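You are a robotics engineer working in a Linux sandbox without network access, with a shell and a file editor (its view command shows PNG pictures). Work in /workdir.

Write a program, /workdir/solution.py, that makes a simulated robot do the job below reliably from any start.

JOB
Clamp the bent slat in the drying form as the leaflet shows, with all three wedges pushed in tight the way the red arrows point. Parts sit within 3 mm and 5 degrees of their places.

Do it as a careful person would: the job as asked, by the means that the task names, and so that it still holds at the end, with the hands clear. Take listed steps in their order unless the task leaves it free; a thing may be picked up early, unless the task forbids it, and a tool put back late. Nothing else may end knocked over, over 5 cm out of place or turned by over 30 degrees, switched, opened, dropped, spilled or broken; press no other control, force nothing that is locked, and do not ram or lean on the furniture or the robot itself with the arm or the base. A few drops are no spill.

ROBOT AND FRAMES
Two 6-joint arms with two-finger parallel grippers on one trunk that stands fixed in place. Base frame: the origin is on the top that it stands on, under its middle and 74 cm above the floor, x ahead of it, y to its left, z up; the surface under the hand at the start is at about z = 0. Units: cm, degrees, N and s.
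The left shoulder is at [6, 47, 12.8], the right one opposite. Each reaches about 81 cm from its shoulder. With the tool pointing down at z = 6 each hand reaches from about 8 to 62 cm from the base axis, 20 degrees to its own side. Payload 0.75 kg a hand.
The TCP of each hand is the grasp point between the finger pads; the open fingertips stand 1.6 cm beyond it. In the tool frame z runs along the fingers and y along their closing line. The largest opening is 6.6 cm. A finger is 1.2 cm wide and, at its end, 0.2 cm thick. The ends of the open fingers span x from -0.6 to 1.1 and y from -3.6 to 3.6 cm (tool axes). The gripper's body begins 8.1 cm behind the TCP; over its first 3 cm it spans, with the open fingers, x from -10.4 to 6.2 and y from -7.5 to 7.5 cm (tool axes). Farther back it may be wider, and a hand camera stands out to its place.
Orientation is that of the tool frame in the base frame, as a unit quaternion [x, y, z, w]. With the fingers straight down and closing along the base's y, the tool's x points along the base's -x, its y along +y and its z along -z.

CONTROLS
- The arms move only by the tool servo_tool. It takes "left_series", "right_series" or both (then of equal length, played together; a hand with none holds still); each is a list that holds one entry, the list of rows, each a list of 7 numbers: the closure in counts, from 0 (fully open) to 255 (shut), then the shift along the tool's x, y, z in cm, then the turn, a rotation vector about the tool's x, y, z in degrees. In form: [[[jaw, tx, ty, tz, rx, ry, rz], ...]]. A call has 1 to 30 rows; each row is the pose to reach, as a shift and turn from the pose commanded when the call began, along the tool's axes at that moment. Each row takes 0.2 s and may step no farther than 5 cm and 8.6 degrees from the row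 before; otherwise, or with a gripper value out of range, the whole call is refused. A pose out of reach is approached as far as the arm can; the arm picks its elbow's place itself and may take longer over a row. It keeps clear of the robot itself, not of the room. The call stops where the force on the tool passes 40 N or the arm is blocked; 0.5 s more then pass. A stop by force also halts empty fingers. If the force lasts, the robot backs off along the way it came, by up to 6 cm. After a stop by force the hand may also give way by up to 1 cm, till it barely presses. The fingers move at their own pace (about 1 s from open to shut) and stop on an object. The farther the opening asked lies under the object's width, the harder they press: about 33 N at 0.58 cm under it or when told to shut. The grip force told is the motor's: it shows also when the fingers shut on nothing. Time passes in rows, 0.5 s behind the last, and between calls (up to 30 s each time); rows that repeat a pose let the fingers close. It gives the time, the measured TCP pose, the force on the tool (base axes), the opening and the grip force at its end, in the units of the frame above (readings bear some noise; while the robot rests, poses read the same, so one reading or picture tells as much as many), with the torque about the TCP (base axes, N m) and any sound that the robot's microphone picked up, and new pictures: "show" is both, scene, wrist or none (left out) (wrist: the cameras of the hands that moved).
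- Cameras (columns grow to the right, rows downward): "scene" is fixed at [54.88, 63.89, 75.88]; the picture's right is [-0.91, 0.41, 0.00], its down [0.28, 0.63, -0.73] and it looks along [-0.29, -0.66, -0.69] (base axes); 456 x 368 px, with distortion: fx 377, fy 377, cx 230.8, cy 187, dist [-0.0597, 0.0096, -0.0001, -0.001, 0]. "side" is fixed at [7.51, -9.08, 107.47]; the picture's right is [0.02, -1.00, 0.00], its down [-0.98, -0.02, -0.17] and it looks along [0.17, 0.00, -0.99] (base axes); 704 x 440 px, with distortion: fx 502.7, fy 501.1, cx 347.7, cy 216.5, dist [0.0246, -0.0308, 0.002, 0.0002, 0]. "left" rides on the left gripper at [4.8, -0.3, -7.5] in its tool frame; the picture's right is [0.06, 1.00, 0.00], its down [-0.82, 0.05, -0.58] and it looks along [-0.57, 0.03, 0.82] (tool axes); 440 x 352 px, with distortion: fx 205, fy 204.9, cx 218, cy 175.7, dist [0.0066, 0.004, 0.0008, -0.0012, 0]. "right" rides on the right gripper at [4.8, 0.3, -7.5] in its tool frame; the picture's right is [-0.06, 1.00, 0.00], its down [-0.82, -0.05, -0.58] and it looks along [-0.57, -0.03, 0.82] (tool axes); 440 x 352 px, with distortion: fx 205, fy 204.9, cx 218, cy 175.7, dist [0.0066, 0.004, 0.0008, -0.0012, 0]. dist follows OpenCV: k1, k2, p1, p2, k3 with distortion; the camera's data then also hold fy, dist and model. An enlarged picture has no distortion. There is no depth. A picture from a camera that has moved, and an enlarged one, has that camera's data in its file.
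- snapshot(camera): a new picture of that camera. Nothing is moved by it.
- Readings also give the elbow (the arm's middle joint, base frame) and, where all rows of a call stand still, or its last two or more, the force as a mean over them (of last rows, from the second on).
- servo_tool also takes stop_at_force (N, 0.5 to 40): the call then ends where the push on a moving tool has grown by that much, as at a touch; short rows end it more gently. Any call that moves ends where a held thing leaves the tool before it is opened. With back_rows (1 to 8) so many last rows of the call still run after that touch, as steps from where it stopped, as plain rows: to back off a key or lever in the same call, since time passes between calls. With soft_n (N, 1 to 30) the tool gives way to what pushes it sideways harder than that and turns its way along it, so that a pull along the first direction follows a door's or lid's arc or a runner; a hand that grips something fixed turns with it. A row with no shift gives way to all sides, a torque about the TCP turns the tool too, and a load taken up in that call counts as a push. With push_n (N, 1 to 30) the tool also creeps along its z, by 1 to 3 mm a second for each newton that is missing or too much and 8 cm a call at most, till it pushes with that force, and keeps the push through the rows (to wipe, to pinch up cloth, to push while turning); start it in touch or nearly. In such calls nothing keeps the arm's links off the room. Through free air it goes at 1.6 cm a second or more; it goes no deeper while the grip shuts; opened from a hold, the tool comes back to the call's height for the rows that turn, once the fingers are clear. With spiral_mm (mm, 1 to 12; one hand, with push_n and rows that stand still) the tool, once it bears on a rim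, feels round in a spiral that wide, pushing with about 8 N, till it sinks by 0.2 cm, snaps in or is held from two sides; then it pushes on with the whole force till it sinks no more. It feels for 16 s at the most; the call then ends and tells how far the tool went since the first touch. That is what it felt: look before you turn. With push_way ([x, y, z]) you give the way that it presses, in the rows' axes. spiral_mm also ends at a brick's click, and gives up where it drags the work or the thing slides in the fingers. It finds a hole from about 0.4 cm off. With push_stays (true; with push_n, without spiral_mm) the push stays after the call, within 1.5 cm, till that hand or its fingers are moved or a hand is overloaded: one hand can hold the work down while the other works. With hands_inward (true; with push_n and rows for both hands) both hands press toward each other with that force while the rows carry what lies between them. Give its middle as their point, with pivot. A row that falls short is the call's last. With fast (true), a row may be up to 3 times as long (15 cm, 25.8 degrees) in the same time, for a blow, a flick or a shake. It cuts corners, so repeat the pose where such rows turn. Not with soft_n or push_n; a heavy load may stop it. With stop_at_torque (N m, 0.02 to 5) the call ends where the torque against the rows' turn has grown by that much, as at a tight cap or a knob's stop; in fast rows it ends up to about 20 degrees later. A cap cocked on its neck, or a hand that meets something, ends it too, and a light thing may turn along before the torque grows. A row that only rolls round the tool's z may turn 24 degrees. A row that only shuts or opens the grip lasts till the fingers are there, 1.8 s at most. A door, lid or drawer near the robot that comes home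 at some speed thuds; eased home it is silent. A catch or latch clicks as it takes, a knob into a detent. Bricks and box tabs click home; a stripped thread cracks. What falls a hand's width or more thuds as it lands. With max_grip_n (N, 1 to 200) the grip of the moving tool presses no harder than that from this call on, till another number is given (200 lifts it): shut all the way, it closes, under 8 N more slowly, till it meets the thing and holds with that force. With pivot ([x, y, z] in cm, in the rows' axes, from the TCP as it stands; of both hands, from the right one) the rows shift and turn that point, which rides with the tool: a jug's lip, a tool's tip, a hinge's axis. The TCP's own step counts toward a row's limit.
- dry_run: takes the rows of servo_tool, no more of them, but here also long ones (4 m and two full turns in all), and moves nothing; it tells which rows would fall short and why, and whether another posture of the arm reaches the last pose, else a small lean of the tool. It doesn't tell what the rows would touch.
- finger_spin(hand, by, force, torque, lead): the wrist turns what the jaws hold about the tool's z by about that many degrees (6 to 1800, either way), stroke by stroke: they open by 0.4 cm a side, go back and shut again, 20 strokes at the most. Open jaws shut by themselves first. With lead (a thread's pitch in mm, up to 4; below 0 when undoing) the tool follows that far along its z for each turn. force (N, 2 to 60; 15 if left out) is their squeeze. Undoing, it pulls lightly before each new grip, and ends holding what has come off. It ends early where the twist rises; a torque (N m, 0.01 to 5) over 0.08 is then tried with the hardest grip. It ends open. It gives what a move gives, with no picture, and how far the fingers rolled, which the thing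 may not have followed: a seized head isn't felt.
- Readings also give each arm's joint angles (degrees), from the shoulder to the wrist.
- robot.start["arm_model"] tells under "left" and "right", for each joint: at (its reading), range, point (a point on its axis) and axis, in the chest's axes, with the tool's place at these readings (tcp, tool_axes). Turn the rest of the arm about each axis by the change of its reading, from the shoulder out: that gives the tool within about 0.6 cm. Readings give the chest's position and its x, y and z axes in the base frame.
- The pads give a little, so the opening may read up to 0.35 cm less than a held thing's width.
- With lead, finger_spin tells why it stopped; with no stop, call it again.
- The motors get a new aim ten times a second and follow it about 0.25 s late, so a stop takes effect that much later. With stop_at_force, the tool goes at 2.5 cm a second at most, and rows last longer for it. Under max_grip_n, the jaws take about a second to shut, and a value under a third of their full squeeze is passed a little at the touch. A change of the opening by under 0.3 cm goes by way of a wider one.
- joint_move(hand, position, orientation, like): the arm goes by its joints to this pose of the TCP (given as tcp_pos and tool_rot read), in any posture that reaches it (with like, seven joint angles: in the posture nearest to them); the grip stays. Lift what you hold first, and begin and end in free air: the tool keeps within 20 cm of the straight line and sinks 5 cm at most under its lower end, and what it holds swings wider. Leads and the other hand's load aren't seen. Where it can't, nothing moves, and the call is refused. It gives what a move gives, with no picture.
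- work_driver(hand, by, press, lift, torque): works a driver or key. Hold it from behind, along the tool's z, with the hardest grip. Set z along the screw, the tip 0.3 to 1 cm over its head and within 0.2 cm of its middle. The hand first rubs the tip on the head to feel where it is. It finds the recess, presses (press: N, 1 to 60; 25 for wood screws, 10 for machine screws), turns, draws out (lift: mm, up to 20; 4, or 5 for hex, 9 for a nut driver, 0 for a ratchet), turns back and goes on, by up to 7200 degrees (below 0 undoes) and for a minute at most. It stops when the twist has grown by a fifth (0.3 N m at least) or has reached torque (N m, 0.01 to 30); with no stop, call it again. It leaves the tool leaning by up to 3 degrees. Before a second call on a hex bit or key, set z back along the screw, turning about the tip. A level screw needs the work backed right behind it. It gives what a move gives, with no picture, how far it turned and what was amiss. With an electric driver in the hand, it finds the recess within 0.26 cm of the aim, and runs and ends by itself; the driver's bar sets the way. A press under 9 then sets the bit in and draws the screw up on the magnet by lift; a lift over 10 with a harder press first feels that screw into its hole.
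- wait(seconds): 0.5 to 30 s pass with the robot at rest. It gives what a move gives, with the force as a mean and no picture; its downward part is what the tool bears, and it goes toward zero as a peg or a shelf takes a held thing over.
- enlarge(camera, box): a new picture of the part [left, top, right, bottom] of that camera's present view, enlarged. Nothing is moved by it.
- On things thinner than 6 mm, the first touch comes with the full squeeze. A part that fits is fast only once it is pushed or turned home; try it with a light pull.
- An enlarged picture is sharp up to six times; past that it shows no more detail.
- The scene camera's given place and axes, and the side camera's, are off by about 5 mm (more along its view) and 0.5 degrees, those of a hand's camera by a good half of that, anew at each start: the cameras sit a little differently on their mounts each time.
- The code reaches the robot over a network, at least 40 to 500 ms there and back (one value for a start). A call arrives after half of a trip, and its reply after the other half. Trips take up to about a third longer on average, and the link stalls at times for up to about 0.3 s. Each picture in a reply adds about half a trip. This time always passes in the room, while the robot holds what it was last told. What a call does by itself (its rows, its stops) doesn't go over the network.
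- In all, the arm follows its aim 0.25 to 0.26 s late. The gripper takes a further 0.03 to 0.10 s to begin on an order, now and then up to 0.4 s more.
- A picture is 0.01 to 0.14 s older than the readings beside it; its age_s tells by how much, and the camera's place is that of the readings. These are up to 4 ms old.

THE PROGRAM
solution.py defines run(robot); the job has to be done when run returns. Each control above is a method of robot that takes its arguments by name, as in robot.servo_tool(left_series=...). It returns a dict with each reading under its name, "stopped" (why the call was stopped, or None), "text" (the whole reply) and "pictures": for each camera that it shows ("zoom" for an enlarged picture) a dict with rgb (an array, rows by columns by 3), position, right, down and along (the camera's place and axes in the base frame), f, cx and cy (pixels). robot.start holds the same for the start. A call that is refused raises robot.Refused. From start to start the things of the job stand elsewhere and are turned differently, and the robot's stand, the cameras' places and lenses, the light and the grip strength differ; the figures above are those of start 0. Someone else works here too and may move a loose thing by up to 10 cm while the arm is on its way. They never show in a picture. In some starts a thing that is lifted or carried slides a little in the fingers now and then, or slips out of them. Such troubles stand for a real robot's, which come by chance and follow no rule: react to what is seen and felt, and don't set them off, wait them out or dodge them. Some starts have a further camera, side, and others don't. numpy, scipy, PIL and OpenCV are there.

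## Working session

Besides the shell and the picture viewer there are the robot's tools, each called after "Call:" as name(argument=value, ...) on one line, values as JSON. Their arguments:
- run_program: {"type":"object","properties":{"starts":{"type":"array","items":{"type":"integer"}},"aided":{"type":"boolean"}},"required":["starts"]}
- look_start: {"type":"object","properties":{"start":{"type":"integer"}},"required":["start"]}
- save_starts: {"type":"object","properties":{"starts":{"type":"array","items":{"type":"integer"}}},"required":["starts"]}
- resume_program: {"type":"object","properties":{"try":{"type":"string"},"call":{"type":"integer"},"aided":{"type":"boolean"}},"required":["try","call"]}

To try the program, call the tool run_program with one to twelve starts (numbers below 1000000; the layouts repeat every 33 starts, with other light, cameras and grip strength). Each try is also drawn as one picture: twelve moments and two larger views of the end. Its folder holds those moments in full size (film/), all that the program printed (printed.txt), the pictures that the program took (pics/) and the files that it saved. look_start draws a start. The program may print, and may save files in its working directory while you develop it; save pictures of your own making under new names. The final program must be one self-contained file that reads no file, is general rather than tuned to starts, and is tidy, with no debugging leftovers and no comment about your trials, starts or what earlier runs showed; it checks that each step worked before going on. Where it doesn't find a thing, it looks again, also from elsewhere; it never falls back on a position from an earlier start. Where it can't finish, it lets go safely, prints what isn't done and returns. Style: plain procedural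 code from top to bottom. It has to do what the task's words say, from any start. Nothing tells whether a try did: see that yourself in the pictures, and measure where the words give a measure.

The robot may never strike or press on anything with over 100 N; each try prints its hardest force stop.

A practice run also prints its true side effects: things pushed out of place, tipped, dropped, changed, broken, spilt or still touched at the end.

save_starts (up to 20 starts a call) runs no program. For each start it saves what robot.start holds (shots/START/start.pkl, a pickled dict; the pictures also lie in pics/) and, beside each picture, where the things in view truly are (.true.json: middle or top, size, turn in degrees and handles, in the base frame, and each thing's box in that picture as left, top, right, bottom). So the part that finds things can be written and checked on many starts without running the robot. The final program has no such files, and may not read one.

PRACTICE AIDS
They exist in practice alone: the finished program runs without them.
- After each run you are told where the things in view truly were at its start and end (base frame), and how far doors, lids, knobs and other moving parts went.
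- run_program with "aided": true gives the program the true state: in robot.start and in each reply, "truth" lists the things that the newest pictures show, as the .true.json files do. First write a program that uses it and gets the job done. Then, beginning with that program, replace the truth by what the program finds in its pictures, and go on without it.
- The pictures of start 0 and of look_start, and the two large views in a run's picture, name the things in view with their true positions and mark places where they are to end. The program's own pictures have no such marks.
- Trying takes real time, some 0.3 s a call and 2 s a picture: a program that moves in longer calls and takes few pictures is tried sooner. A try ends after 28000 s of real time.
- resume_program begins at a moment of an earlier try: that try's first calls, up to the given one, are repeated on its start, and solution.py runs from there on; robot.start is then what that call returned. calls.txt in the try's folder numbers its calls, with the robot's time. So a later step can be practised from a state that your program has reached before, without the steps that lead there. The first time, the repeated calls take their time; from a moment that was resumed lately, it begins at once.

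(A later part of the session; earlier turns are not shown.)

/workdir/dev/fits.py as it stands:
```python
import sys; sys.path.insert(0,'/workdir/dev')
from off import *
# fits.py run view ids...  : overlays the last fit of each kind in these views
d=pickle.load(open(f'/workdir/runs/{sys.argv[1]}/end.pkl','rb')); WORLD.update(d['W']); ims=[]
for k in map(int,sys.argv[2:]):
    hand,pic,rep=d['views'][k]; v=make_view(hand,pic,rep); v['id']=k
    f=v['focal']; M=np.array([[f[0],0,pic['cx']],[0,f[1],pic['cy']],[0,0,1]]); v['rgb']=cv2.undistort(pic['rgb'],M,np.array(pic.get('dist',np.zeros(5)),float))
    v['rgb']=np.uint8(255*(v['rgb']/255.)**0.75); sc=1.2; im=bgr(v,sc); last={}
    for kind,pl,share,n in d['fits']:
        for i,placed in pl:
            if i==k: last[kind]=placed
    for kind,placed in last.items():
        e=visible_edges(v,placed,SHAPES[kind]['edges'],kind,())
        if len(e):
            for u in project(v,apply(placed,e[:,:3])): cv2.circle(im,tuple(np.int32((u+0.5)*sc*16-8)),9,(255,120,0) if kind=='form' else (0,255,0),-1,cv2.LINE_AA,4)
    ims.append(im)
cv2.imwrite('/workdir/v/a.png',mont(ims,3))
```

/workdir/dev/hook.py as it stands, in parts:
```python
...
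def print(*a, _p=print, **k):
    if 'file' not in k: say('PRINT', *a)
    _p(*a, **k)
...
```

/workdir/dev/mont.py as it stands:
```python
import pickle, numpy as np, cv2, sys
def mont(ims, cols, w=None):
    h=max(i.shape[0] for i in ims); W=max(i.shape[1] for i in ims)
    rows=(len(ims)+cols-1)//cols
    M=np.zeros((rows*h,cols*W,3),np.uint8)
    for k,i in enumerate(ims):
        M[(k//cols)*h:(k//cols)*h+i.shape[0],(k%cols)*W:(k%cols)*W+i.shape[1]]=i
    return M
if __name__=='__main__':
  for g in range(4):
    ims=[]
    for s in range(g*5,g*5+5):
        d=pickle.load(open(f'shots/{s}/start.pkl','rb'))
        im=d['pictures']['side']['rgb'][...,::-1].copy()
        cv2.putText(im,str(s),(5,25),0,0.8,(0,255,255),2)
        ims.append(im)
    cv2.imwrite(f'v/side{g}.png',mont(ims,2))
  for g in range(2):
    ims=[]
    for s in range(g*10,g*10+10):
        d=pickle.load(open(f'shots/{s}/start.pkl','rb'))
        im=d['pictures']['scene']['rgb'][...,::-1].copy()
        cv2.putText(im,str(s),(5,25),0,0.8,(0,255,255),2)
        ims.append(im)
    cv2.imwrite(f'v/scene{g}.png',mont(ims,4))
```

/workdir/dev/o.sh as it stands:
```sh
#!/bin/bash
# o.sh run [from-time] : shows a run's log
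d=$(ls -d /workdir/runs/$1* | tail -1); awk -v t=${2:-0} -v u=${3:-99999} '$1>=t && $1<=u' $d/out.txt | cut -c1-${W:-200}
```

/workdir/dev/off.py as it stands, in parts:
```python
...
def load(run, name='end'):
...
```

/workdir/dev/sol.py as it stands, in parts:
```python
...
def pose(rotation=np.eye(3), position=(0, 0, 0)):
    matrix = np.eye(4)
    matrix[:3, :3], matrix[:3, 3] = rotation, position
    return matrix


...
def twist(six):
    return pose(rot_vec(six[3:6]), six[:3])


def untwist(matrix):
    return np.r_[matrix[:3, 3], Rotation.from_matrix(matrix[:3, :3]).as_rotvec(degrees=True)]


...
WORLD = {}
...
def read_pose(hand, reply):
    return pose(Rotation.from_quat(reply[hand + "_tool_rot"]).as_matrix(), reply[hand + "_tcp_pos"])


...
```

```bash
cd /workdir && cat > dev/noise3.py <<'EOF'
import sys; sys.path.insert(0,'/workdir/dev')
from off import *
np.set_printoptions(precision=2)
d=pickle.load(open(f'/workdir/runs/{sys.argv[1]}/end.pkl','rb')); WORLD.update(d['W'])
M=[];I=[]
for hand,pic,rep in d['views'][2:]:
    if hand!='right': continue
    cam=pose(Rotation.from_matrix(np.c_[pic['right'],pic['down'],pic['along']]).as_matrix(),pic['position'])
    T=read_pose(hand,rep); M.append(inv(T)@cam); I.append((rep['time_s'],pic['f'],T,cam,rep['right_joint angles']))
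E=np.array([untwist(inv(M[0])@m) for m in M]); Mm=M[0]@twist(E.mean(0))
for (t,f,T,cam,q) in I[-46:]:
    print('%6.1f %4d'%(t,f),T[:3,3],cam[:3,3],(cam@inv(Mm))[:3,3]-T[:3,3],q)
EOF
python3 dev/noise3.py 020_start1; grep -n "creep" runs/020_start1/out.txt | cut -c1-220
```

```text
 772.5  205 [ 28.23 -10.56  15.91] [22.86 -9.53 22.86] [0.09 0.03 0.01] [61.5, 12.5, 0.0, 87.3, -6.4, 78.1, 70.2]
 772.5  726 [ 28.23 -10.56  15.91] [22.87 -9.52 22.87] [0.1  0.04 0.02] [61.5, 12.5, 0.0, 87.3, -6.4, 78.1, 70.2]
 776.9  205 [ 28.21 -11.05  15.73] [ 22.75 -11.29  22.72] [0.04 0.01 0.01] [61.0, 11.4, 0.0, 89.1, -5.9, 76.9, 55.3]
 776.9  773 [ 28.21 -11.05  15.73] [ 22.74 -11.3   22.72] [0.03 0.   0.01] [61.0, 11.4, 0.0, 89.1, -5.9, 76.9, 55.3]
 784.1  205 [ 21.15 -22.94  11.01] [ 19.86 -27.57  18.51] [ 0.08 -0.05  0.01] [59.6, -10.0, 0.0, 124.5, -2.8, 64.2, -20.2]
 784.1  532 [ 21.15 -22.94  11.01] [ 19.86 -27.58  18.5 ] [ 0.08 -0.06 -0.  ] [59.6, -10.0, 0.0, 124.5, -2.8, 64.2, -20.2]
 788.5  205 [ 21.26 -22.82   6.93] [ 20.04 -27.45  14.44] [ 0.1  -0.04  0.01] [59.4, -5.6, 0.0, 128.6, -2.9, 55.8, -20.4]
 788.5  438 [ 21.26 -22.82   6.93] [ 20.03 -27.45  14.44] [ 0.09 -0.04  0.01] [59.4, -5.6, 0.0, 128.6, -2.9, 55.8, -20.4]
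 798.0  205 [ 34.42 -27.    12.1 ] [ 35.03 -31.49  19.81] [ 0.09 -0.1  -0.  ] [36.6, 1.2, 0.0, 109.6, -2.8, 68.9, -64.9]
 798.0  386 [ 34.42 -27.    12.1 ] [ 35.03 -31.49  19.81] [ 0.08 -0.1  -0.  ] [36.6, 1.2, 0.0, 109.6, -2.8, 68.9, -64.9]
 820.8  205 [ 30.76 -24.11  16.02] [ 25.7  -25.99  23.09] [ 0.02 -0.01  0.02] [44.8, -5.5, 0.0, 109.7, -3.7, 71.4, 20.4]
 820.8  790 [ 30.76 -24.11  16.02] [ 25.7 -26.   23.1] [ 0.02 -0.02  0.03] [44.8, -5.5, 0.0, 109.7, -3.7, 71.4, 20.4]
 826.1  205 [ 26.99 -24.14  14.86] [ 19.58 -25.32  19.53] [0.06 0.03 0.  ] [59.8, -18.1, 0.0, 128.4, -24.2, 54.1, 60.1]
 826.1  605 [ 26.99 -24.14  14.86] [ 19.58 -25.33  19.53] [0.06 0.02 0.  ] [59.8, -18.1, 0.0, 128.4, -24.2, 54.1, 60.1]
 856.6  205 [ 30.52 -22.43  15.88] [ 25.19 -22.95  22.93] [ 0.06  0.02 -0.  ] [47.7, -2.9, 0.0, 107.0, -4.8, 72.7, 38.4]
 856.6  733 [ 30.52 -22.43  15.88] [ 25.19 -22.95  22.93] [ 0.06  0.02 -0.  ] [47.7, -2.9, 0.0, 107.0, -4.8, 72.7, 38.4]
 861.8  205 [ 27.12 -23.85  15.  ] [ 20.25 -26.79  19.73] [ 0.06 -0.    0.  ] [56.3, -19.9, 0.0, 129.5, -18.1, 49.7, 39.7]
 861.8  654 [ 27.12 -23.85  15.  ] [ 20.25 -26.8   19.73] [ 0.06 -0.01  0.  ] [56.3, -19.9, 0.0, 129.5, -18.1, 49.7, 39.7]
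 899.3  205 [ 30.48 -22.03  15.87] [ 25.07 -22.56  22.9 ] [0.04 0.03 0.03] [48.4, -2.7, 0.0, 106.8, -5.2, 72.3, 39.0]
 899.3  726 [ 30.48 -22.03  15.87] [ 25.08 -22.55  22.91] [0.06 0.04 0.04] [48.4, -2.7, 0.0, 106.8, -5.2, 72.3, 39.0]
 904.6  205 [ 27.22 -23.79  15.06] [ 20.35 -26.74  19.76] [ 0.07 -0.02 -0.02] [56.3, -19.7, 0.0, 129.3, -18.2, 49.7, 39.7]
 904.6  654 [ 27.22 -23.79  15.06] [ 20.34 -26.74  19.76] [ 0.06 -0.02 -0.02] [56.3, -19.7, 0.0, 129.3, -18.2, 49.7, 39.7]
 949.2  205 [ 30.37 -21.94  15.99] [ 25.02 -22.55  23.06] [0.04 0.   0.03] [48.4, -2.7, 0.0, 106.5, -4.7, 72.7, 38.4]
 949.2  734 [ 30.37 -21.94  15.99] [ 25.03 -22.55  23.07] [0.05 0.   0.04] [48.4, -2.7, 0.0, 106.5, -4.7, 72.7, 38.4]
 954.2  205 [ 27.19 -23.75  15.06] [ 20.26 -26.69  19.73] [ 0.04 -0.01 -0.  ] [56.5, -19.9, 0.0, 129.5, -18.5, 49.5, 40.4]
 954.2  654 [ 27.19 -23.75  15.06] [ 20.26 -26.69  19.72] [ 0.04 -0.01 -0.01] [56.5, -19.9, 0.0, 129.5, -18.5, 49.5, 40.4]
 962.5  205 [ 33.91 -11.18  21.28] [ 28.89 -10.58  28.59] [0.02 0.05 0.01] [53.4, 18.8, 0.0, 67.5, -3.0, 93.3, 54.4]
 967.5  205 [32.78 -9.32 20.33] [29.21 -5.9  27.71] [0.07 0.03 0.01] [55.5, 20.6, 0.0, 66.5, -2.1, 92.5, 96.2]
 972.6  205 [31.54 -1.9  15.68] [31.25  0.47 24.29] [0.15 0.06 0.04] [56.7, 23.1, 0.0, 73.1, 10.4, 70.4, 134.5]
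 972.6 1013 [31.54 -1.9  15.68] [31.24  0.47 24.27] [0.13 0.06 0.02] [56.7, 23.1, 0.0, 73.1, 10.4, 70.4, 134.5]
 977.4  205 [29.41 -9.2  15.7 ] [28.73 -4.37 23.14] [ 0.13  0.04 -0.01] [59.2, 17.2, 0.0, 80.5, -2.3, 81.8, 140.2]
 977.4 1025 [29.41 -9.2  15.7 ] [28.73 -4.37 23.14] [ 0.13  0.04 -0.01] [59.2, 17.2, 0.0, 80.5, -2.3, 81.8, 140.2]
 982.5  205 [ 30.92 -20.89  16.19] [ 30.13 -16.01  23.66] [0.09 0.06 0.05] [47.8, 1.1, 0.0, 101.4, -2.7, 76.7, 128.4]
 982.5 1025 [ 30.92 -20.89  16.19] [ 30.13 -16.02  23.66] [0.09 0.05 0.05] [47.8, 1.1, 0.0, 101.4, -2.7, 76.7, 128.4]
 989.0  205 [26.41  0.67 14.72] [19.12  2.38 19.45] [0.06 0.04 0.02] [76.5, 31.2, 0.0, 63.9, -26.1, 83.7, 90.6]
 989.0  648 [26.41  0.67 14.72] [19.13  2.39 19.46] [0.07 0.06 0.03] [76.5, 31.2, 0.0, 63.9, -26.1, 83.7, 90.6]
 994.0  205 [30.44 -0.02 15.88] [25.03  1.36 22.85] [0.   0.06 0.04] [65.1, 35.6, 0.0, 50.6, -6.7, 91.9, 76.1]
 994.0  764 [30.44 -0.02 15.88] [25.05  1.36 22.86] [0.02 0.06 0.05] [65.1, 35.6, 0.0, 50.6, -6.7, 91.9, 76.1]
 998.5  205 [ 28.18 -10.39  16.07] [22.85 -9.43 23.09] [ 0.06 -0.02  0.02] [61.6, 13.1, 0.0, 86.0, -6.1, 79.4, 69.8]
 998.5  733 [ 28.18 -10.39  16.07] [22.87 -9.45 23.08] [ 0.1  -0.05  0.02] [61.6, 13.1, 0.0, 86.0, -6.1, 79.4, 69.8]
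1003.6  205 [ 24.44 -11.31  14.91] [ 16.98 -12.05  19.59] [ 0.06  0.01 -0.01] [74.3, 2.7, 0.0, 106.1, -27.0, 62.7, 77.7]
1003.6  679 [ 24.44 -11.31  14.91] [ 16.97 -12.06  19.59] [ 0.05 -0.   -0.01] [74.3, 2.7, 0.0, 106.1, -27.0, 62.7, 77.7]
1009.1  205 [ 30.34 -22.16  15.79] [ 24.87 -22.78  22.75] [0.04 0.01 0.01] [48.6, -3.3, 0.0, 107.7, -5.5, 71.5, 38.8]
1009.1  712 [ 30.34 -22.16  15.79] [ 24.88 -22.78  22.76] [0.05 0.01 0.02] [48.6, -3.3, 0.0, 107.7, -5.5, 71.5, 38.8]
1014.1  205 [ 27.21 -23.84  15.22] [ 20.28 -26.73  19.93] [ 0.06 -0.02  0.03] [56.3, -20.0, 0.0, 129.3, -18.3, 49.9, 40.6]
1014.1  659 [ 27.21 -23.84  15.22] [ 20.27 -26.74  19.93] [ 0.05 -0.03  0.03] [56.3, -20.0, 0.0, 129.3, -18.3, 49.9, 40.6]
22: 176.4   creep 0.20>0.16 0.20>0.00 0.20>0.05 0.20>-0.03
40: 269.2   creep 0.20>0.12 0.20>0.01 0.20>-0.02 0.20>0.01
122: 568.2   creep 0.20>0.14 0.20>0.28 0.10>0.13 0.03>0.02 0.02>0.02 0.02>0.02
133: 604.8   creep 0.20>0.28 0.19>0.14 0.11>0.12 0.04>0.02 0.03>0.02 0.02>0.01 0.02>0.03
165: 696.4   creep 0.20>0.23 0.16>0.11 0.10>0.15 0.02>0.02 0.02>0.02
176: 731.1   creep 0.20>0.18 0.20>0.27 0.16>0.14 0.09>0.04 0.07>0.07 0.03>0.02 0.02>0.05
187: 765.9   creep 0.20>0.23 0.20>0.19 0.15>0.13 0.08>0.08 0.04>-0.00 0.04>0.02 0.03>0.02 0.02>0.02
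217: 850.0   creep 0.20>0.25 0.20>0.21 0.11>0.14 0.03>-0.00 0.03>0.01 0.02>0.08
228: 892.6   creep 0.20>0.22 0.20>0.25 0.08>0.03 0.06>0.00 0.06>0.00 0.06>0.02 0.05>0.01 0.04>-0.01 0.04>0.01 0.04>0.01 0.03>0.03 0.02>0.01
240: 942.5   creep 0.20>0.19 0.20>0.18 0.14>0.16 0.05>0.03 0.03>0.01 0.03>0.01 0.03>0.00 0.02>-0.00 0.03>0.00 0.02>0.01 0.02>0.01 0.02>-0.00 0.02>0.01 0.02>-0.00 0.02>-0.02 0.03>0.00 0.03>0.01 0.02>0.02 0.02>0.00 0.02>0.
```

```bash
cd /workdir && W=170 dev/o.sh 020_start0 200 420; W=170 dev/o.sh 020_start5 150 330
```

```text
 202.5    lies block True v[27] share 0.93 n 95 change [ 0.    0.06 -0.05  0.04  0.03 -0.06]
 209.7  pick block True opening 1.92
 223.2    in hand v[28] share 1.00 n 33 change [-0.02 -0.05  0.13 -1.87 -1.03 -0.14] opening 1.92
 223.2    form v[28] share 0.97 n 31 [ 0.11  0.03  0.   -0.    0.01 -0.07]
 230.2  let go left [-4.59  0.    4.28] yaw -0.2 tilt 0.2 F [-0.4, -0.2, -0.1]
 242.9    form v[29] share 0.85 n 208 [-0.05 -0.02 -0.01 -0.14  0.13  0.  ]
 242.9    lies block True v[29] share 0.92 n 163 change [-0.08  0.15 -0.07 -0.08 -0.38 -0.06]
 242.9  ERROR block None [-3.08  0.15 -0.04  0.17 -0.37 -0.24]
 242.9  push block left [28.43 -1.37  5.13] yaw -173.8 tilt 28.9 length 3.08
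 268.1  PUSHED block from 0.00 to 3.38 went 2.012
 268.1   creep 0.20>-0.03 0.20>0.00 0.20>0.01
 272.6    form v[30] share 0.91 n 210 [-0.04 -0.01 -0.04 -0.06  0.04  0.08]
 272.6    lies block False v[30] share 0.44 n 82 change [0. 0. 0. 0. 0. 0.]
 278.8    form v[31] share 0.93 n 145 [-0.03 -0.04 -0.03 -0.08  0.02  0.06]
 278.8    lies block False v[31] share 0.50 n 53 change [0. 0. 0. 0. 0. 0.]
 278.8 PRINT trouble: the block isn't seen at its place
 292.5   search block [32, 33] [] cpu 1.8
 299.8   search block [32, 33, 34] [] cpu 1.8
 344.3   search stand [35, 36, 37, 38] ['[ 34.62 -25.42   1.06] yaw -0.7 tilt 0.2 t0.79'] cpu 2.8
 344.3   search block [35, 36, 37, 38] ['[ 55.7  -11.85   1.34] yaw -21.9 tilt 0.0 t0.23'] cpu 6.0
 344.3   search wedge [35, 36, 37, 38] ['[ 42.32 -34.55   1.83] yaw -27.5 tilt 0.2 t0.87', '[ 17.65 -33.28   1.9 ] yaw 41.2 tilt 0.0 t0.80', '[47.34  2.83  1.8 ] yaw 94.6
 344.3   search dog [35, 36, 37, 38] ['[ 27.86 -33.05   3.63] yaw -107.0 tilt 0.1 t0.88', '[ 45.15 -16.72   3.72] yaw -57.6 tilt 0.1 t0.66', '[ 47.23 -12.15   3.5 ] yaw -
 377.8   search block [46, 47] [] cpu 0.4
 408.4   search stand [35, 36, 37, 38] ['[ 34.65 -25.42   1.1 ] yaw 179.3 tilt 0.1 t0.73'] cpu 2.1
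 408.4   search block [35, 36, 37, 38] ['[ 56.18 -11.89   1.34] yaw -23.7 tilt 0.1 t0.22'] cpu 6.9
 408.4   search wedge [35, 36, 37, 38] ['[ 42.33 -34.55   1.85] yaw -27.6 tilt 0.2 t0.84', '[ 17.59 -33.4    1.89] yaw 41.4 tilt 0.3 t0.79', '[47.29  2.79  1.84] yaw 94.2
 408.4   search dog [35, 36, 37, 38] ['[ 27.85 -33.07   3.6 ] yaw 23.7 tilt 0.1 t0.85', '[ 46.23 -14.18   2.62] yaw 75.7 tilt 50.4 t0.30'] cpu 8.3
 154.9    in hand v[25] share 1.00 n 40 change [-0.05  0.01  0.13  0.84 -0.08 -0.44] opening 1.14
 154.9    form v[25] share 0.99 n 91 [ 0.12 -0.08  0.01  0.03 -0.09  0.22]
 159.8  let go left [-1.39 -0.19  5.28] yaw 0.2 tilt 0.6 F [0.3, -0.9, 10.2]
 171.8    form v[26] share 0.91 n 242 [ 0.08  0.1  -0.04  0.16 -0.14  0.02]
 171.8    lies slat True v[26] share 0.92 n 167 change [-0.04  0.4   0.01  0.23  0.18 -0.86]
 171.8  ERROR slat None [-1.44  0.2   0.08 -0.38  0.11 -0.66]
 171.8  push slat left [31.2  -0.99  5.41] yaw -173.0 tilt 28.9 length 1.44
 178.5     settle left left 0.16 [-0.08 -0.14  0.06] in 0.9 s
 192.1  PUSHED slat from 0.00 to 1.74 went 1.338
 192.1   creep 0.20>0.18 0.20>0.01 0.20>-0.01 0.20>0.00
 197.1    form v[27] share 0.93 n 179 [ 0.14  0.12 -0.03  0.13 -0.05  0.03]
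 197.1    lies slat True v[27] share 0.93 n 170 change [-0.05  0.15  0.02 -0.17 -0.1  -0.52]
 197.1  ERROR slat None [-0.05  0.15  0.02 -0.17 -0.1  -0.52]
 197.1 STEP block None
 197.1   plan block [42.89 41.02  1.65] cost 0.6 left 14 True cpu 1.2
 197.1  PICK block left [42.89 41.01  2.82] yaw -175.7 tilt 13.6 -> [29.29 -1.53  5.41] yaw 90.1 tilt 14.0
 203.9    lies block True v[28] share 0.93 n 99 change [ 0.12 -0.11 -0.01 -0.12  0.1  -0.02]
 207.8    lies block True v[29] share 0.95 n 99 change [ 0.04 -0.08 -0.05 -0.15  0.09  0.09]
 214.9  pick block True opening 1.96
 224.8    in hand v[30] share 1.00 n 64 change [-0.21  0.07  0.08  0.4  -0.54 -0.29] opening 1.96
 224.8    form v[30] share 1.00 n 27 [ 0.23  0.08  0.01  0.02 -0.01  0.04]
 229.4  let go left [-4.45  0.17  4.13] yaw -0.2 tilt 0.1 F [-1.4, 1.0, 3.5]
 239.8    form v[31] share 0.96 n 279 [ 0.06  0.05 -0.07  0.13 -0.12  0.08]
 239.8    lies block True v[31] share 0.91 n 180 change [-0.15  0.27 -0.    0.11 -0.59 -0.49]
 239.8  ERROR block None [-2.99  0.44 -0.12 -0.   -0.6  -0.67]
 239.8  push block left [27.64 -0.75  5.2 ] yaw -173.0 tilt 28.9 length 2.99
 261.9  PUSHED block from 0.00 to 3.29 went 2.075
 261.9   creep 0.20>0.04 0.20>0.01 0.20>-0.02 0.20>-0.00
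 266.4    form v[32] share 0.90 n 207 [ 0.04  0.09 -0.08  0.13  0.01  0.06]
 266.4    lies block False v[32] share 0.49 n 100 change [ 0.  0.  0.  0.  0. -0.]
 271.5    form v[33] share 0.86 n 161 [ 0.11  0.13 -0.01  0.1  -0.07  0.06]
 271.5    lies block False v[33] share 0.40 n 70 change [ 0.  0.  0.  0.  0. -0.]
 271.5 PRINT trouble: the block isn't seen at its place
 284.1   search block [34, 35] ['[31.61  4.22  4.07] yaw -5.2 tilt 0.2 t0.31'] cpu 3.0
 291.3   search block [34, 35, 36] ['[31.6   4.26  4.1 ] yaw -5.3 tilt 0.2 t0.36'] cpu 5.9
```

```bash
cd /workdir && python3 dev/fits.py 020_start0 29 30 31 32 33 34
```

```text
(no output)
```

View /workdir/v/a.png

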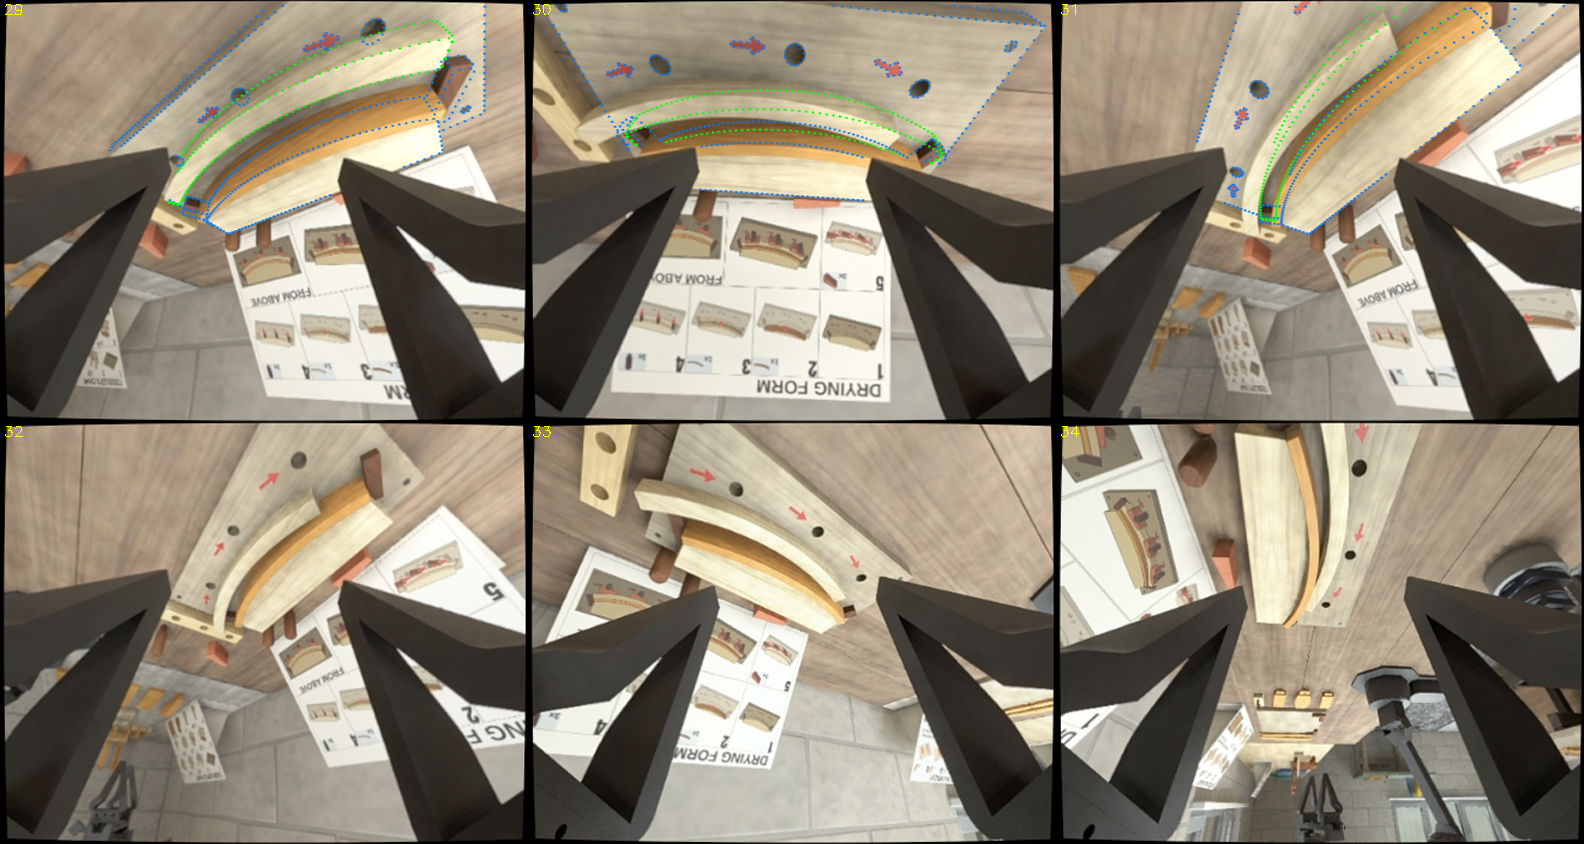

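```bash
cd /workdir && grep -H "left the tool\|PRINT\|EXC " runs/01[4-9]*/out.txt runs/020*/out.txt | cut -c6-190; W=170 dev/o.sh 019_start7 140 420 | grep -v "search"
```

```text
014_start7/out.txt: 536.0 EXC [('do_job', 1708), ('set_wedge', 1671), ('drive_wedge', 1657), ('push', 1541), ('plan_push', 1286)]
014_start7/out.txt: 536.0 PRINT Trouble('no hand has room to push the wedge')
014_start8/out.txt: 549.9 EXC [('do_job', 1708), ('set_wedge', 1671), ('drive_wedge', 1657), ('push', 1541), ('plan_push', 1286)]
014_start8/out.txt: 549.9 PRINT Trouble('no hand has room to push the wedge')
014_start9/out.txt: 472.2 EXC [('do_job', 1708), ('set_wedge', 1671), ('drive_wedge', 1657), ('push', 1541), ('plan_push', 1286)]
014_start9/out.txt: 472.2 PRINT Trouble('no hand has room to push the wedge')
015_start6/out.txt: 694.7 EXC [('do_job', 1711), ('drive_wedge', 1658), ('push', 1541), ('plan_push', 1286)]
015_start6/out.txt: 694.7 PRINT Trouble('no hand has room to push the wedge')
015_start7/out.txt: 134.7 EXC [('do_job', 1705), ('lay_band', 1625), ('fetch', 1601), ('pick_up', 1466), ('check_hold', 1473)]
015_start7/out.txt: 134.7 PRINT Trouble("the slat isn't in the fingers")
017_start7/out.txt:  19.4 EXC [('travel', 598)]
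017_start7/out.txt:  19.4 PRINT Trouble("the right arm doesn't get to where it was sent")
019_start6/out.txt:1034.2 PRINT the slat is clamped
019_start7/out.txt: 124.8     send left {} moved [-0.82 -5.66  7.13] F [5.9, -4.4, 0.2] stopped in row 9 (left hand): the held thing left the tool; the commanded pose is now the measure
019_start7/out.txt: 124.8 PRINT trouble: the left arm was stopped on its way: stopped in row 9 (left hand): the held thing left the tool; the commanded pose is now the measured one
019_start7/out.txt: 142.3 PRINT trouble: there is no way to grip the slat and bring it to its place
019_start7/out.txt: 142.3 PRINT trouble: there is no way to grip the slat and bring it to its place
019_start7/out.txt: 142.3 PRINT trouble: there is no way to grip the slat and bring it to its place
019_start7/out.txt: 142.3 PRINT trouble: there is no way to grip the slat and bring it to its place
019_start7/out.txt: 142.3 PRINT trouble: there is no way to grip the slat and bring it to its place
019_start7/out.txt: 142.3 PRINT trouble: there is no way to grip the slat and bring it to its place
019_start7/out.txt: 142.3 PRINT trouble: there is no way to grip the slat and bring it to its place
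019_start7/out.txt: 142.3 PRINT trouble: there is no way to grip the slat and bring it to its place
019_start7/out.txt: 142.3 PRINT trouble: there is no way to grip the slat and bring it to its place
019_start7/out.txt: 142.3 PRINT trouble: there is no way to grip the slat and bring it to its place
019_start7/out.txt: 142.3 PRINT trouble: there is no way to grip the slat and bring it to its place
019_start7/out.txt: 154.2 PRINT not done: slat, block, dog 1, dog 2, dog 3, wedge 1, wedge 2, wedge 3
019_start9/out.txt:1008.5 PRINT the slat is clamped
020_start0/out.txt: 278.8 PRINT trouble: the block isn't seen at its place
020_start0/out.txt: 535.3 PRINT trouble: not found: dog, block
020_start0/out.txt: 547.5 EXC [('see_to', 1783), ('bring_band', 1694), ('fetch', 1680)]
020_start0/out.txt: 547.5 PRINT ValueError('min() iterable argument is empty')
020_start1/out.txt:1020.7 PRINT the slat is clamped
020_start10/out.txt: 831.1 PRINT the slat is clamped
020_start2/out.txt: 514.4 PRINT trouble: the dog isn't seen at its place
020_start2/out.txt: 574.1 PRINT trouble: the fingers don't get round the dog
020_start2/out.txt:1108.5 PRINT the slat is clamped
020_start3/out.txt: 260.1 PRINT trouble: the block isn't seen at its place
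020_start3/out.txt: 588.4 PRINT trouble: not found: block
020_start3/out.txt: 596.5 EXC [('see_to', 1783), ('bring_band', 1694), ('fetch', 1680)]
020_start3/out.txt: 596.5 PRINT ValueError('min() iterable argument is empty')
020_start4/out.txt: 861.8 PRINT the slat is clamped
020_start5/out.txt: 271.5 PRINT trouble: the block isn't seen at its place
020_start5/out.txt: 519.7 PRINT trouble: not found: block
020_start5/out.txt: 525.8 EXC [('see_to', 1783), ('bring_band', 1694), ('fetch', 1680)]
020_start5/out.txt: 525.8 PRINT ValueError('min() iterable argument is empty')
020_start8/out.txt: 992.9 PRINT the slat is clamped
 142.3 STEP slat None
 142.3   plan slat [30.07 28.32  0.58] cost inf None None True cpu 0.2
 142.3   plan slat [30.07 28.32  0.58] cost inf None None True cpu 0.2
 142.3 PRINT trouble: there is no way to grip the slat and bring it to its place
 142.3 STEP slat None
 142.3   plan slat [30.07 28.32  0.58] cost inf None None True cpu 0.2
 142.3   plan slat [30.07 28.32  0.58] cost inf None None True cpu 0.2
 142.3 PRINT trouble: there is no way to grip the slat and bring it to its place
 142.3 STEP slat None
 142.3   plan slat [30.07 28.32  0.58] cost inf None None True cpu 0.2
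 142.3   plan slat [30.07 28.32  0.58] cost inf None None True cpu 0.2
 142.3 PRINT trouble: there is no way to grip the slat and bring it to its place
 142.3 STEP slat None
 142.3   plan slat [30.07 28.32  0.58] cost inf None None True cpu 0.2
 142.3   plan slat [30.07 28.32  0.58] cost inf None None True cpu 0.2
 142.3 PRINT trouble: there is no way to grip the slat and bring it to its place
 142.3 STEP slat None
 142.3   plan slat [30.07 28.32  0.58] cost inf None None True cpu 0.2
 142.3   plan slat [30.07 28.32  0.58] cost inf None None True cpu 0.2
 142.3 PRINT trouble: there is no way to grip the slat and bring it to its place
 142.3 STEP slat None
 142.3   plan slat [30.07 28.32  0.58] cost inf None None True cpu 0.2
 142.3   plan slat [30.07 28.32  0.58] cost inf None None True cpu 0.2
 142.3 PRINT trouble: there is no way to grip the slat and bring it to its place
 142.3 STEP slat None
 142.3   plan slat [30.07 28.32  0.58] cost inf None None True cpu 0.2
 142.3   plan slat [30.07 28.32  0.58] cost inf None None True cpu 0.2
 142.3 PRINT trouble: there is no way to grip the slat and bring it to its place
 142.3 STEP slat None
 142.3   plan slat [30.07 28.32  0.58] cost inf None None True cpu 0.3
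 142.3   plan slat [30.07 28.32  0.58] cost inf None None True cpu 0.3
 142.3 PRINT trouble: there is no way to grip the slat and bring it to its place
 142.3 STEP slat None
 142.3   plan slat [30.07 28.32  0.58] cost inf None None True cpu 0.3
 142.3   plan slat [30.07 28.32  0.58] cost inf None None True cpu 0.3
 142.3 PRINT trouble: there is no way to grip the slat and bring it to its place
 142.3 STEP slat None
 142.3   plan slat [30.07 28.32  0.58] cost inf None None True cpu 0.3
 142.3   plan slat [30.07 28.32  0.58] cost inf None None True cpu 0.2
 142.3 PRINT trouble: there is no way to grip the slat and bring it to its place
 142.3 STEP slat None
 142.3   plan slat [30.07 28.32  0.58] cost inf None None True cpu 0.3
 142.3   plan slat [30.07 28.32  0.58] cost inf None None True cpu 0.4
 142.3 PRINT trouble: there is no way to grip the slat and bring it to its place
 154.2 PRINT not done: slat, block, dog 1, dog 2, dog 3, wedge 1, wedge 2, wedge 3
 154.2 form [34.96 -1.38 -0.12  0.51] cpu 34
```

```bash
cd /workdir && for r in 019_start6 019_start9 020_start1 020_start2 020_start4 020_start8 020_start10; do echo $r; grep "offset\|EXCESS\|PUSHED wedge" runs/$r/out.txt | awk '{ if ($2=="offset") printf "%s:%s ", $3,$4; else if ($2=="PUSHED") printf "[push %s>%s=%s] ", $5,$7,$9; else printf "=>%s | ", $4 } END {print ""}'; grep "lies .* False\|lies.*change" runs/$r/out.txt | awk '$4=="False"' | wc -l; done
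```

```text
019_start6
0:-1.815 0:-1.811 =>-1.793 | [push 0.00>1.59=1.646] 0:-0.104 0:-0.134 =>-0.099 | [push 1.65>1.74=1.813] 0:0.022 0:-0.010 =>0.026 | 1:-1.830 1:-1.827 =>-1.808 | [push 0.00>1.61=1.603] 1:-0.001 1:0.091 1:0.036 =>0.056 | [push 0.00>-0.14=-0.116] 1:0.051 1:0.061 =>0.076 | [push -0.12>-0.04=0.002] 1:-0.087 1:-0.048 =>-0.047 | 2:-1.758 2:-1.850 2:-1.868 =>-1.830 | [push 0.00>1.63=1.619] 2:0.046 2:0.096 =>0.091 | [push 0.00>-0.11=-0.062] 2:0.068 2:0.089 =>0.099 | [push -0.06>0.04=0.077] 2:0.017 2:0.034 =>0.045 | 0:0.013 0:0.017 =>0.035 | 1:-0.053 1:-0.093 =>-0.053 | 2:0.019 2:0.043 =>0.051 | 
1
019_start9
0:-1.765 0:-1.666 0:-1.698 =>-1.678 | [push 0.00>1.48=1.562] 0:-0.072 0:-0.100 =>-0.066 | [push 1.56>1.63=1.631] 0:-0.027 0:-0.058 =>-0.022 | 1:-1.788 1:-1.749 =>-1.748 | [push 0.00>1.55=1.554] 1:0.001 1:-0.274 1:0.077 =>0.021 | 2:-1.893 2:-1.811 2:-1.669 =>-1.791 | [push 0.00>1.59=1.578] 2:0.121 2:0.009 2:-0.013 =>0.029 | 0:-0.090 0:-0.031 =>-0.040 | 1:0.090 1:0.005 1:0.076 =>0.096 | [push 0.00>-0.10=-0.096] 1:0.090 1:0.079 =>0.104 | [push -0.10>0.01=0.029] 1:0.028 1:0.005 =>0.036 | 2:0.309 2:0.025 2:0.114 =>0.134 | [push 0.00>-0.07=0.025] 2:-0.010 2:0.050 2:0.148 =>0.070 | [push 0.02>0.09=0.094] 2:0.023 2:-0.015 =>0.024 | 0:-0.105 0:-0.028 0:-0.118 =>-0.085 | 1:-0.025 1:0.035 =>0.025 | 2:0.231 2:-0.031 2:-0.107 =>-0.011 | 
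0
020_start1
0:-1.843 0:-1.831 =>-1.807 | [push 0.00>1.51=1.510] 0:-0.158 0:-0.139 =>-0.118 | [push 1.51>1.63=1.633] 0:-0.007 0:0.006 =>0.030 | 1:-1.748 1:-1.746 =>-1.717 | [push 0.00>1.42=1.419] 1:-0.140 1:-0.159 =>-0.119 | [push 1.42>1.54=1.555] 1:-0.079 1:-0.102 =>-0.061 | [push 1.56>1.62=1.602] 1:-0.033 1:-0.059 =>-0.016 | 2:-1.749 2:-1.748 =>-1.718 | [push 0.00>1.42=1.465] 2:-0.153 2:-0.167 =>-0.130 | [push 1.46>1.59=1.585] 2:-0.086 2:-0.084 =>-0.055 | [push 1.59>1.64=1.628] 2:-0.036 2:-0.036 =>-0.006 | 0:-0.037 0:-0.019 =>0.002 | 1:-0.061 1:-0.081 =>-0.041 | 2:-0.031 2:-0.039 =>-0.005 | 
0
020_start2
0:-1.998 0:-2.017 =>-1.977 | [push 0.00>1.68=1.684] 0:-0.043 0:-0.034 =>-0.009 | 1:-2.442 1:-2.408 =>-2.395 | [push 0.00>2.10=2.088] 1:-0.087 1:-0.115 =>-0.071 | [push 2.09>2.16=2.145] 1:-0.043 1:-0.058 =>-0.021 | 2:-1.670 2:-1.687 =>-1.648 | [push 0.00>1.35=1.336] 2:-0.107 2:-0.127 =>-0.087 | [push 1.34>1.42=1.413] 2:-0.048 2:-0.062 =>-0.025 | 0:-0.028 0:-0.035 =>-0.001 | 1:-0.046 1:-0.060 =>-0.023 | 2:-0.056 2:-0.061 =>-0.028 | 
2
020_start4
0:-1.921 0:-1.917 =>-1.889 | [push 0.00>1.59=1.582] 0:-0.386 0:-0.389 =>-0.358 | [push 1.58>1.94=1.938] 0:-0.048 0:-0.063 =>-0.026 | 1:-1.806 1:-1.807 =>-1.776 | [push 0.00>1.48=1.475] 1:-0.136 1:-0.125 =>-0.101 | [push 1.47>1.58=1.573] 1:-0.055 1:-0.049 =>-0.022 | 2:-1.956 2:-1.933 =>-1.915 | [push 0.00>1.61=1.605] 2:-0.125 2:-0.137 =>-0.101 | [push 1.60>1.71=1.696] 2:-0.099 2:-0.117 =>-0.078 | [push 1.70>1.77=1.759] 2:-0.030 2:-0.042 =>-0.006 | 0:-0.053 0:-0.046 =>-0.020 | 1:-0.045 1:-0.050 =>-0.017 | 2:-0.020 2:-0.027 =>0.007 | 
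0
020_start8
0:-1.638 0:-1.626 =>-1.602 | [push 0.00>1.30=1.313] 0:-0.193 0:-0.199 =>-0.166 | [push 1.31>1.48=1.485] 0:-0.039 0:-0.050 =>-0.015 | 1:-1.743 1:-1.753 =>-1.718 | [push 0.00>1.42=1.474] 1:-0.195 1:-0.196 =>-0.166 | [push 1.47>1.64=1.639] 1:-0.057 1:-0.060 =>-0.029 | 2:-1.785 2:-1.823 =>-1.774 | [push 0.00>1.47=1.480] 2:-0.180 2:-0.196 =>-0.158 | [push 1.48>1.64=1.638] 2:-0.108 2:-0.114 =>-0.081 | [push 1.64>1.72=1.707] 2:-0.073 2:-0.074 =>-0.044 | 0:-0.040 0:-0.033 =>-0.006 | 1:-0.049 1:-0.054 =>-0.022 | 2:-0.061 2:-0.073 =>-0.037 | 
1
020_start10
0:-1.741 0:-1.726 =>-1.703 | [push 0.00>1.40=1.423] 0:-0.015 0:-0.008 =>0.019 | 1:-1.824 1:-1.849 =>-1.807 | [push 0.00>1.51=1.496] 1:-0.096 1:-0.101 =>-0.068 | [push 1.50>1.56=1.564] 1:-0.037 1:-0.040 =>-0.009 | 2:-1.862 2:-1.879 =>-1.841 | [push 0.00>1.54=1.531] 2:-0.177 2:-0.205 =>-0.161 | [push 1.53>1.69=1.692] 2:-0.043 2:-0.071 =>-0.027 | 0:-0.014 0:-0.013 =>0.017 | 1:-0.043 1:-0.048 =>-0.016 | 2:-0.047 2:-0.075 =>-0.031 | 
0
```

```bash
cd /workdir && for r in 019_start6 020_start2 020_start8; do echo $r; grep -B3 -A4 "lies .* False" runs/$r/out.txt | cut -c1-180; done; W=190 dev/o.sh 020_start2 470 640
```

```text
019_start6
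  89.9 STEP slat None
  89.9   plan slat [32.88 19.77  2.55] cost 1.0 left 7 True cpu 0.5
  89.9  PICK slat left [32.16 19.88  4.2 ] yaw -8.4 tilt 14.2 -> [32.86 -0.76  6.67] yaw -89.9 tilt 14.0
 114.2    lies slat False v[21] share 0.12 n 11 change [ 0.  0. -0. -0. -0.  0.]
 125.5   search slat [22, 23] ['[39.   22.    2.43] yaw 79.4 tilt 0.4 t0.56'] cpu 0.8
 125.5  pick slat False opening 6.6
 125.5   plan slat [39.   22.    2.43] cost 0.9 left 7 True cpu 0.5
 125.5  PICK slat left [38.29 22.13  4.08] yaw -10.5 tilt 13.6 -> [32.86 -0.76  6.67] yaw -89.9 tilt 14.0
020_start2
 124.3  let go left [-20.14  26.34   2.88] yaw 180.0 tilt 0.8 F [7.9, 5.8, 24.8]
 128.3   plan slat [15.22 14.86  2.9 ] cost 3.9 right 13 True cpu 0.8
 128.3  PICK slat right [15.21 14.68  4.71] yaw -89.9 tilt 20.3 -> [ 33.76 -11.28   7.03] yaw 90.0 tilt 21.0
 139.0    lies slat False v[24] share 0.39 n 41 change [ 0.  0.  0. -0.  0.  0.]
 152.2   search slat [25, 26] ['[12.37 14.95  2.06] yaw -179.1 tilt 0.1 t0.55'] cpu 1.3
 152.2  pick slat False opening 6.59
 152.2   plan slat [12.37 14.95  2.06] cost 3.5 right 13 True cpu 0.6
 152.2  PICK slat right [12.38 14.75  3.87] yaw -89.1 tilt 20.9 -> [ 33.76 -11.28   7.03] yaw 90.0 tilt 21.0
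--
 186.4    form v[29] share 1.00 n 88 [ 0.1  -0.08 -0.01  0.01 -0.   -0.18]
 195.4  let go right [-1.42  0.    5.68] yaw 0.1 tilt 0.7 F [-1.7, 1.2, 23.3]
 206.7    form v[30] share 0.98 n 294 [ 0.1  -0.05 -0.01 -0.01 -0.02 -0.04]
 206.7    lies slat False v[30] share 0.41 n 63 change [ 0. -0.  0.  0. -0.  0.]
 217.3    form v[31] share 0.91 n 258 [ 0.13 -0.06 -0.05 -0.25 -0.38 -0.09]
 217.3    lies slat True v[31] share 0.87 n 135 change [-0.49  0.15 -0.1  -0.16  0.27 -1.34]
 217.3  ERROR slat None [-1.91  0.16  0.38  0.29 -0.33 -1.28]
 217.3  push slat right [ 31.61 -11.31   5.67] yaw -0.0 tilt 16.0 length 1.91
020_start8
 200.0 STEP block None
 200.0   plan block [36.24 33.57  1.12] cost 0.7 left 14 True cpu 0.9
 200.0  PICK block left [36.23 33.57  2.29] yaw 160.1 tilt 14.0 -> [30.1  -1.56  5.28] yaw 90.2 tilt 14.0
 206.6    lies block False v[26] share 0.19 n 21 change [0. 0. 0. 0. 0. 0.]
 219.0   search block [27, 28] ['[30.25 28.28  1.12] yaw 70.5 tilt 0.2 t0.67'] cpu 1.3
 219.0  pick block False opening 6.59
 219.0   plan block [30.25 28.28  1.12] cost 0.6 left 7 True cpu 0.9
 219.0  PICK block left [29.57 28.52  2.11] yaw -19.4 tilt 13.9 -> [30.09 -0.84  5.1 ] yaw -89.8 tilt 14.0
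 470.3  pick dog True opening 2.26
 481.6    in hand v[69] share 0.77 n 47 change [-0.01  0.01 -0.04  0.03  0.48  0.41] opening 2.26
 481.6    form v[68] share 0.79 n 60 [ 0.16 -0.36  0.05 -0.18  0.01  0.04]
 484.2    in hand v[71] share 0.75 n 45 change [0.   0.03 0.07 0.47 0.92 0.09] opening 2.26
 484.2    form v[70] share 0.61 n 50 [ 0.34 -0.53 -0.24 -0.32  0.17  0.33]
 489.8     settle right left 0.22 [0.06 0.01 0.39] in 0.0 s
 491.4     settle right left 0.61 [0.36 0.01 0.87] in 0.0 s
 493.1     settle right left 0.58 [0.46 0.03 0.58] in 0.0 s
 493.1  let go right [ -3.07 -11.41   5.67] yaw -0.2 tilt 0.6 F [-1.8, -4.9, 24.5]
 507.0    form v[72] share 0.94 n 168 [ 0.11  0.01  0.11  0.14 -0.01 -0.23]
 507.0    lies dog True v[73] share 1.00 n 24 change [ 0.58 -0.23 -0.02  0.13  0.31  0.  ]
 514.4    form v[74] share 0.97 n 98 [ 0.07 -0.    0.08  0.05 -0.09 -0.21]
 514.4    lies dog True v[75] share 0.91 n 51 change [-0.01 -0.1   0.29  0.03 -0.38 -0.35]
 514.4 PRINT trouble: the dog isn't seen at its place
 525.0   search dog [76, 77] ['[ 31.97 -22.65   6.56] yaw -43.2 tilt 0.1 t0.42'] cpu 2.2
 525.0 STEP slat None
 530.6    form v[78] share 0.90 n 136 [ 0.11 -0.08  0.01 -0.01  0.04 -0.04]
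 530.6    lies slat True v[78] share 0.88 n 107 change [-0.05 -0.12  0.1   0.02 -0.16  0.03]
 530.6  ERROR slat None [-0.07  0.09  0.13  0.11  0.12 -0.3 ]
 530.6 STEP block None
 533.6    form v[79] share 0.99 n 185 [ 0.08 -0.06 -0.03 -0.05  0.01 -0.08]
 533.6    lies block True v[79] share 0.95 n 142 change [ 0.01  0.01 -0.02 -0.05 -0.18 -0.08]
 533.6  ERROR block None [-0.14 -0.14 -0.06 -0.13 -0.29  0.21]
 533.6 STEP dog 0
 538.6    form v[80] share 0.97 n 162 [ 0.23 -0.21 -0.04 -0.18 -0.11 -0.13]
 538.6    lies dog True v[81] share 1.00 n 59 change [ 0.02 -0.09 -0.02  0.24  0.26  0.42]
 538.6  ERROR dog 0 [ 0.13  0.13 -0.1  -0.26  0.32  0.  ]
 538.6 STEP dog 1
 543.7    form v[82] share 0.94 n 221 [ 0.16 -0.07  0.02 -0.01 -0.04 -0.11]
 543.7    lies dog True v[83] share 1.00 n 54 change [-0.02 -0.01  0.01  0.16 -0.1   0.18]
 543.7  ERROR dog 1 [ 0.04  0.03 -0.14  0.09 -0.77  0.  ]
 543.7 STEP dog 2
 543.7   plan dog [ 31.97 -22.65   6.56] cost inf None None True cpu 2.0
 543.7   plan dog [ 31.97 -22.65   6.56] cost 16.1 right 17 False cpu 3.8
 543.7  PICK dog right [ 31.06 -22.68   6.06] yaw 1.9 tilt 45.1 -> [ 11.5  -18.     2.13] yaw -0.0 tilt 45.0
 559.6    lies dog True v[85] share 0.99 n 101 change [ 0.15  0.1   0.05 -0.13  0.26  0.89]
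 563.1    lies dog True v[87] share 0.96 n 99 change [-0.02 -0.01  0.01 -0.01  0.1   0.42]
 568.4     settle right left 0.37 [0.27 0.15 0.29] in 5.3 s
 574.1     settle right left 0.72 [0.49 0.41 0.48] in 3.3 s
 574.1 PRINT trouble: the fingers don't get round the dog
 576.5 STEP slat None
 581.3    form v[88] share 0.87 n 225 [ 0.19 -0.09 -0.04 -0.16 -0.15 -0.16]
 581.3    lies slat True v[88] share 0.95 n 122 change [-0.1   0.12  0.02  0.03 -0.2   0.1 ]
 581.3  ERROR slat None [-0.17  0.21  0.15  0.14 -0.08 -0.2 ]
 581.3 STEP block None
 591.5    form v[89] share 0.99 n 185 [ 0.1  -0.07  0.02 -0.03  0.01 -0.09]
 591.5    lies block True v[89] share 0.96 n 137 change [ 0.01  0.   -0.01 -0.01 -0.09 -0.01]
 591.5  ERROR block None [-0.13 -0.14 -0.07 -0.14 -0.38  0.2 ]
 591.5 STEP dog 0
 597.2    form v[90] share 0.95 n 155 [ 0.22 -0.15 -0.04 -0.16 -0.14 -0.11]
 597.2    lies dog True v[91] share 1.00 n 59 change [-0.07 -0.   -0.02  0.04  0.2  -0.04]
 597.2  ERROR dog 0 [ 0.09  0.06 -0.11 -0.41  0.45  0.  ]
 597.2 STEP dog 1
 602.2    form v[92] share 0.93 n 238 [ 0.14 -0.08  0.02 -0.01 -0.01 -0.1 ]
 602.2    lies dog True v[93] share 1.00 n 55 change [-0.    0.01  0.01 -0.01 -0.04  0.34]
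 602.2  ERROR dog 1 [ 0.04  0.05 -0.14  0.07 -0.81  0.  ]
 602.2 STEP dog 2
 602.2   plan dog [ 32.01 -22.8    6.51] cost inf None None True cpu 1.5
 602.2   plan dog [ 32.01 -22.8    6.51] cost 18.2 right 17 False cpu 3.1
 602.2  PICK dog right [ 31.78 -23.69   6.01] yaw 75.9 tilt 44.6 -> [ 11.5  -18.     2.13] yaw -0.0 tilt 45.0
 614.7    lies dog True v[95] share 0.98 n 102 change [ 0.09 -0.18 -0.06  0.09  0.03 -0.27]
 618.5    lies dog True v[97] share 0.98 n 100 change [ 0.01  0.07 -0.03  0.13 -0.04 -0.67]
 625.1     settle right left 0.41 [0.29 0.19 0.35] in 3.2 s
 628.1  pick dog True opening 2.26
```

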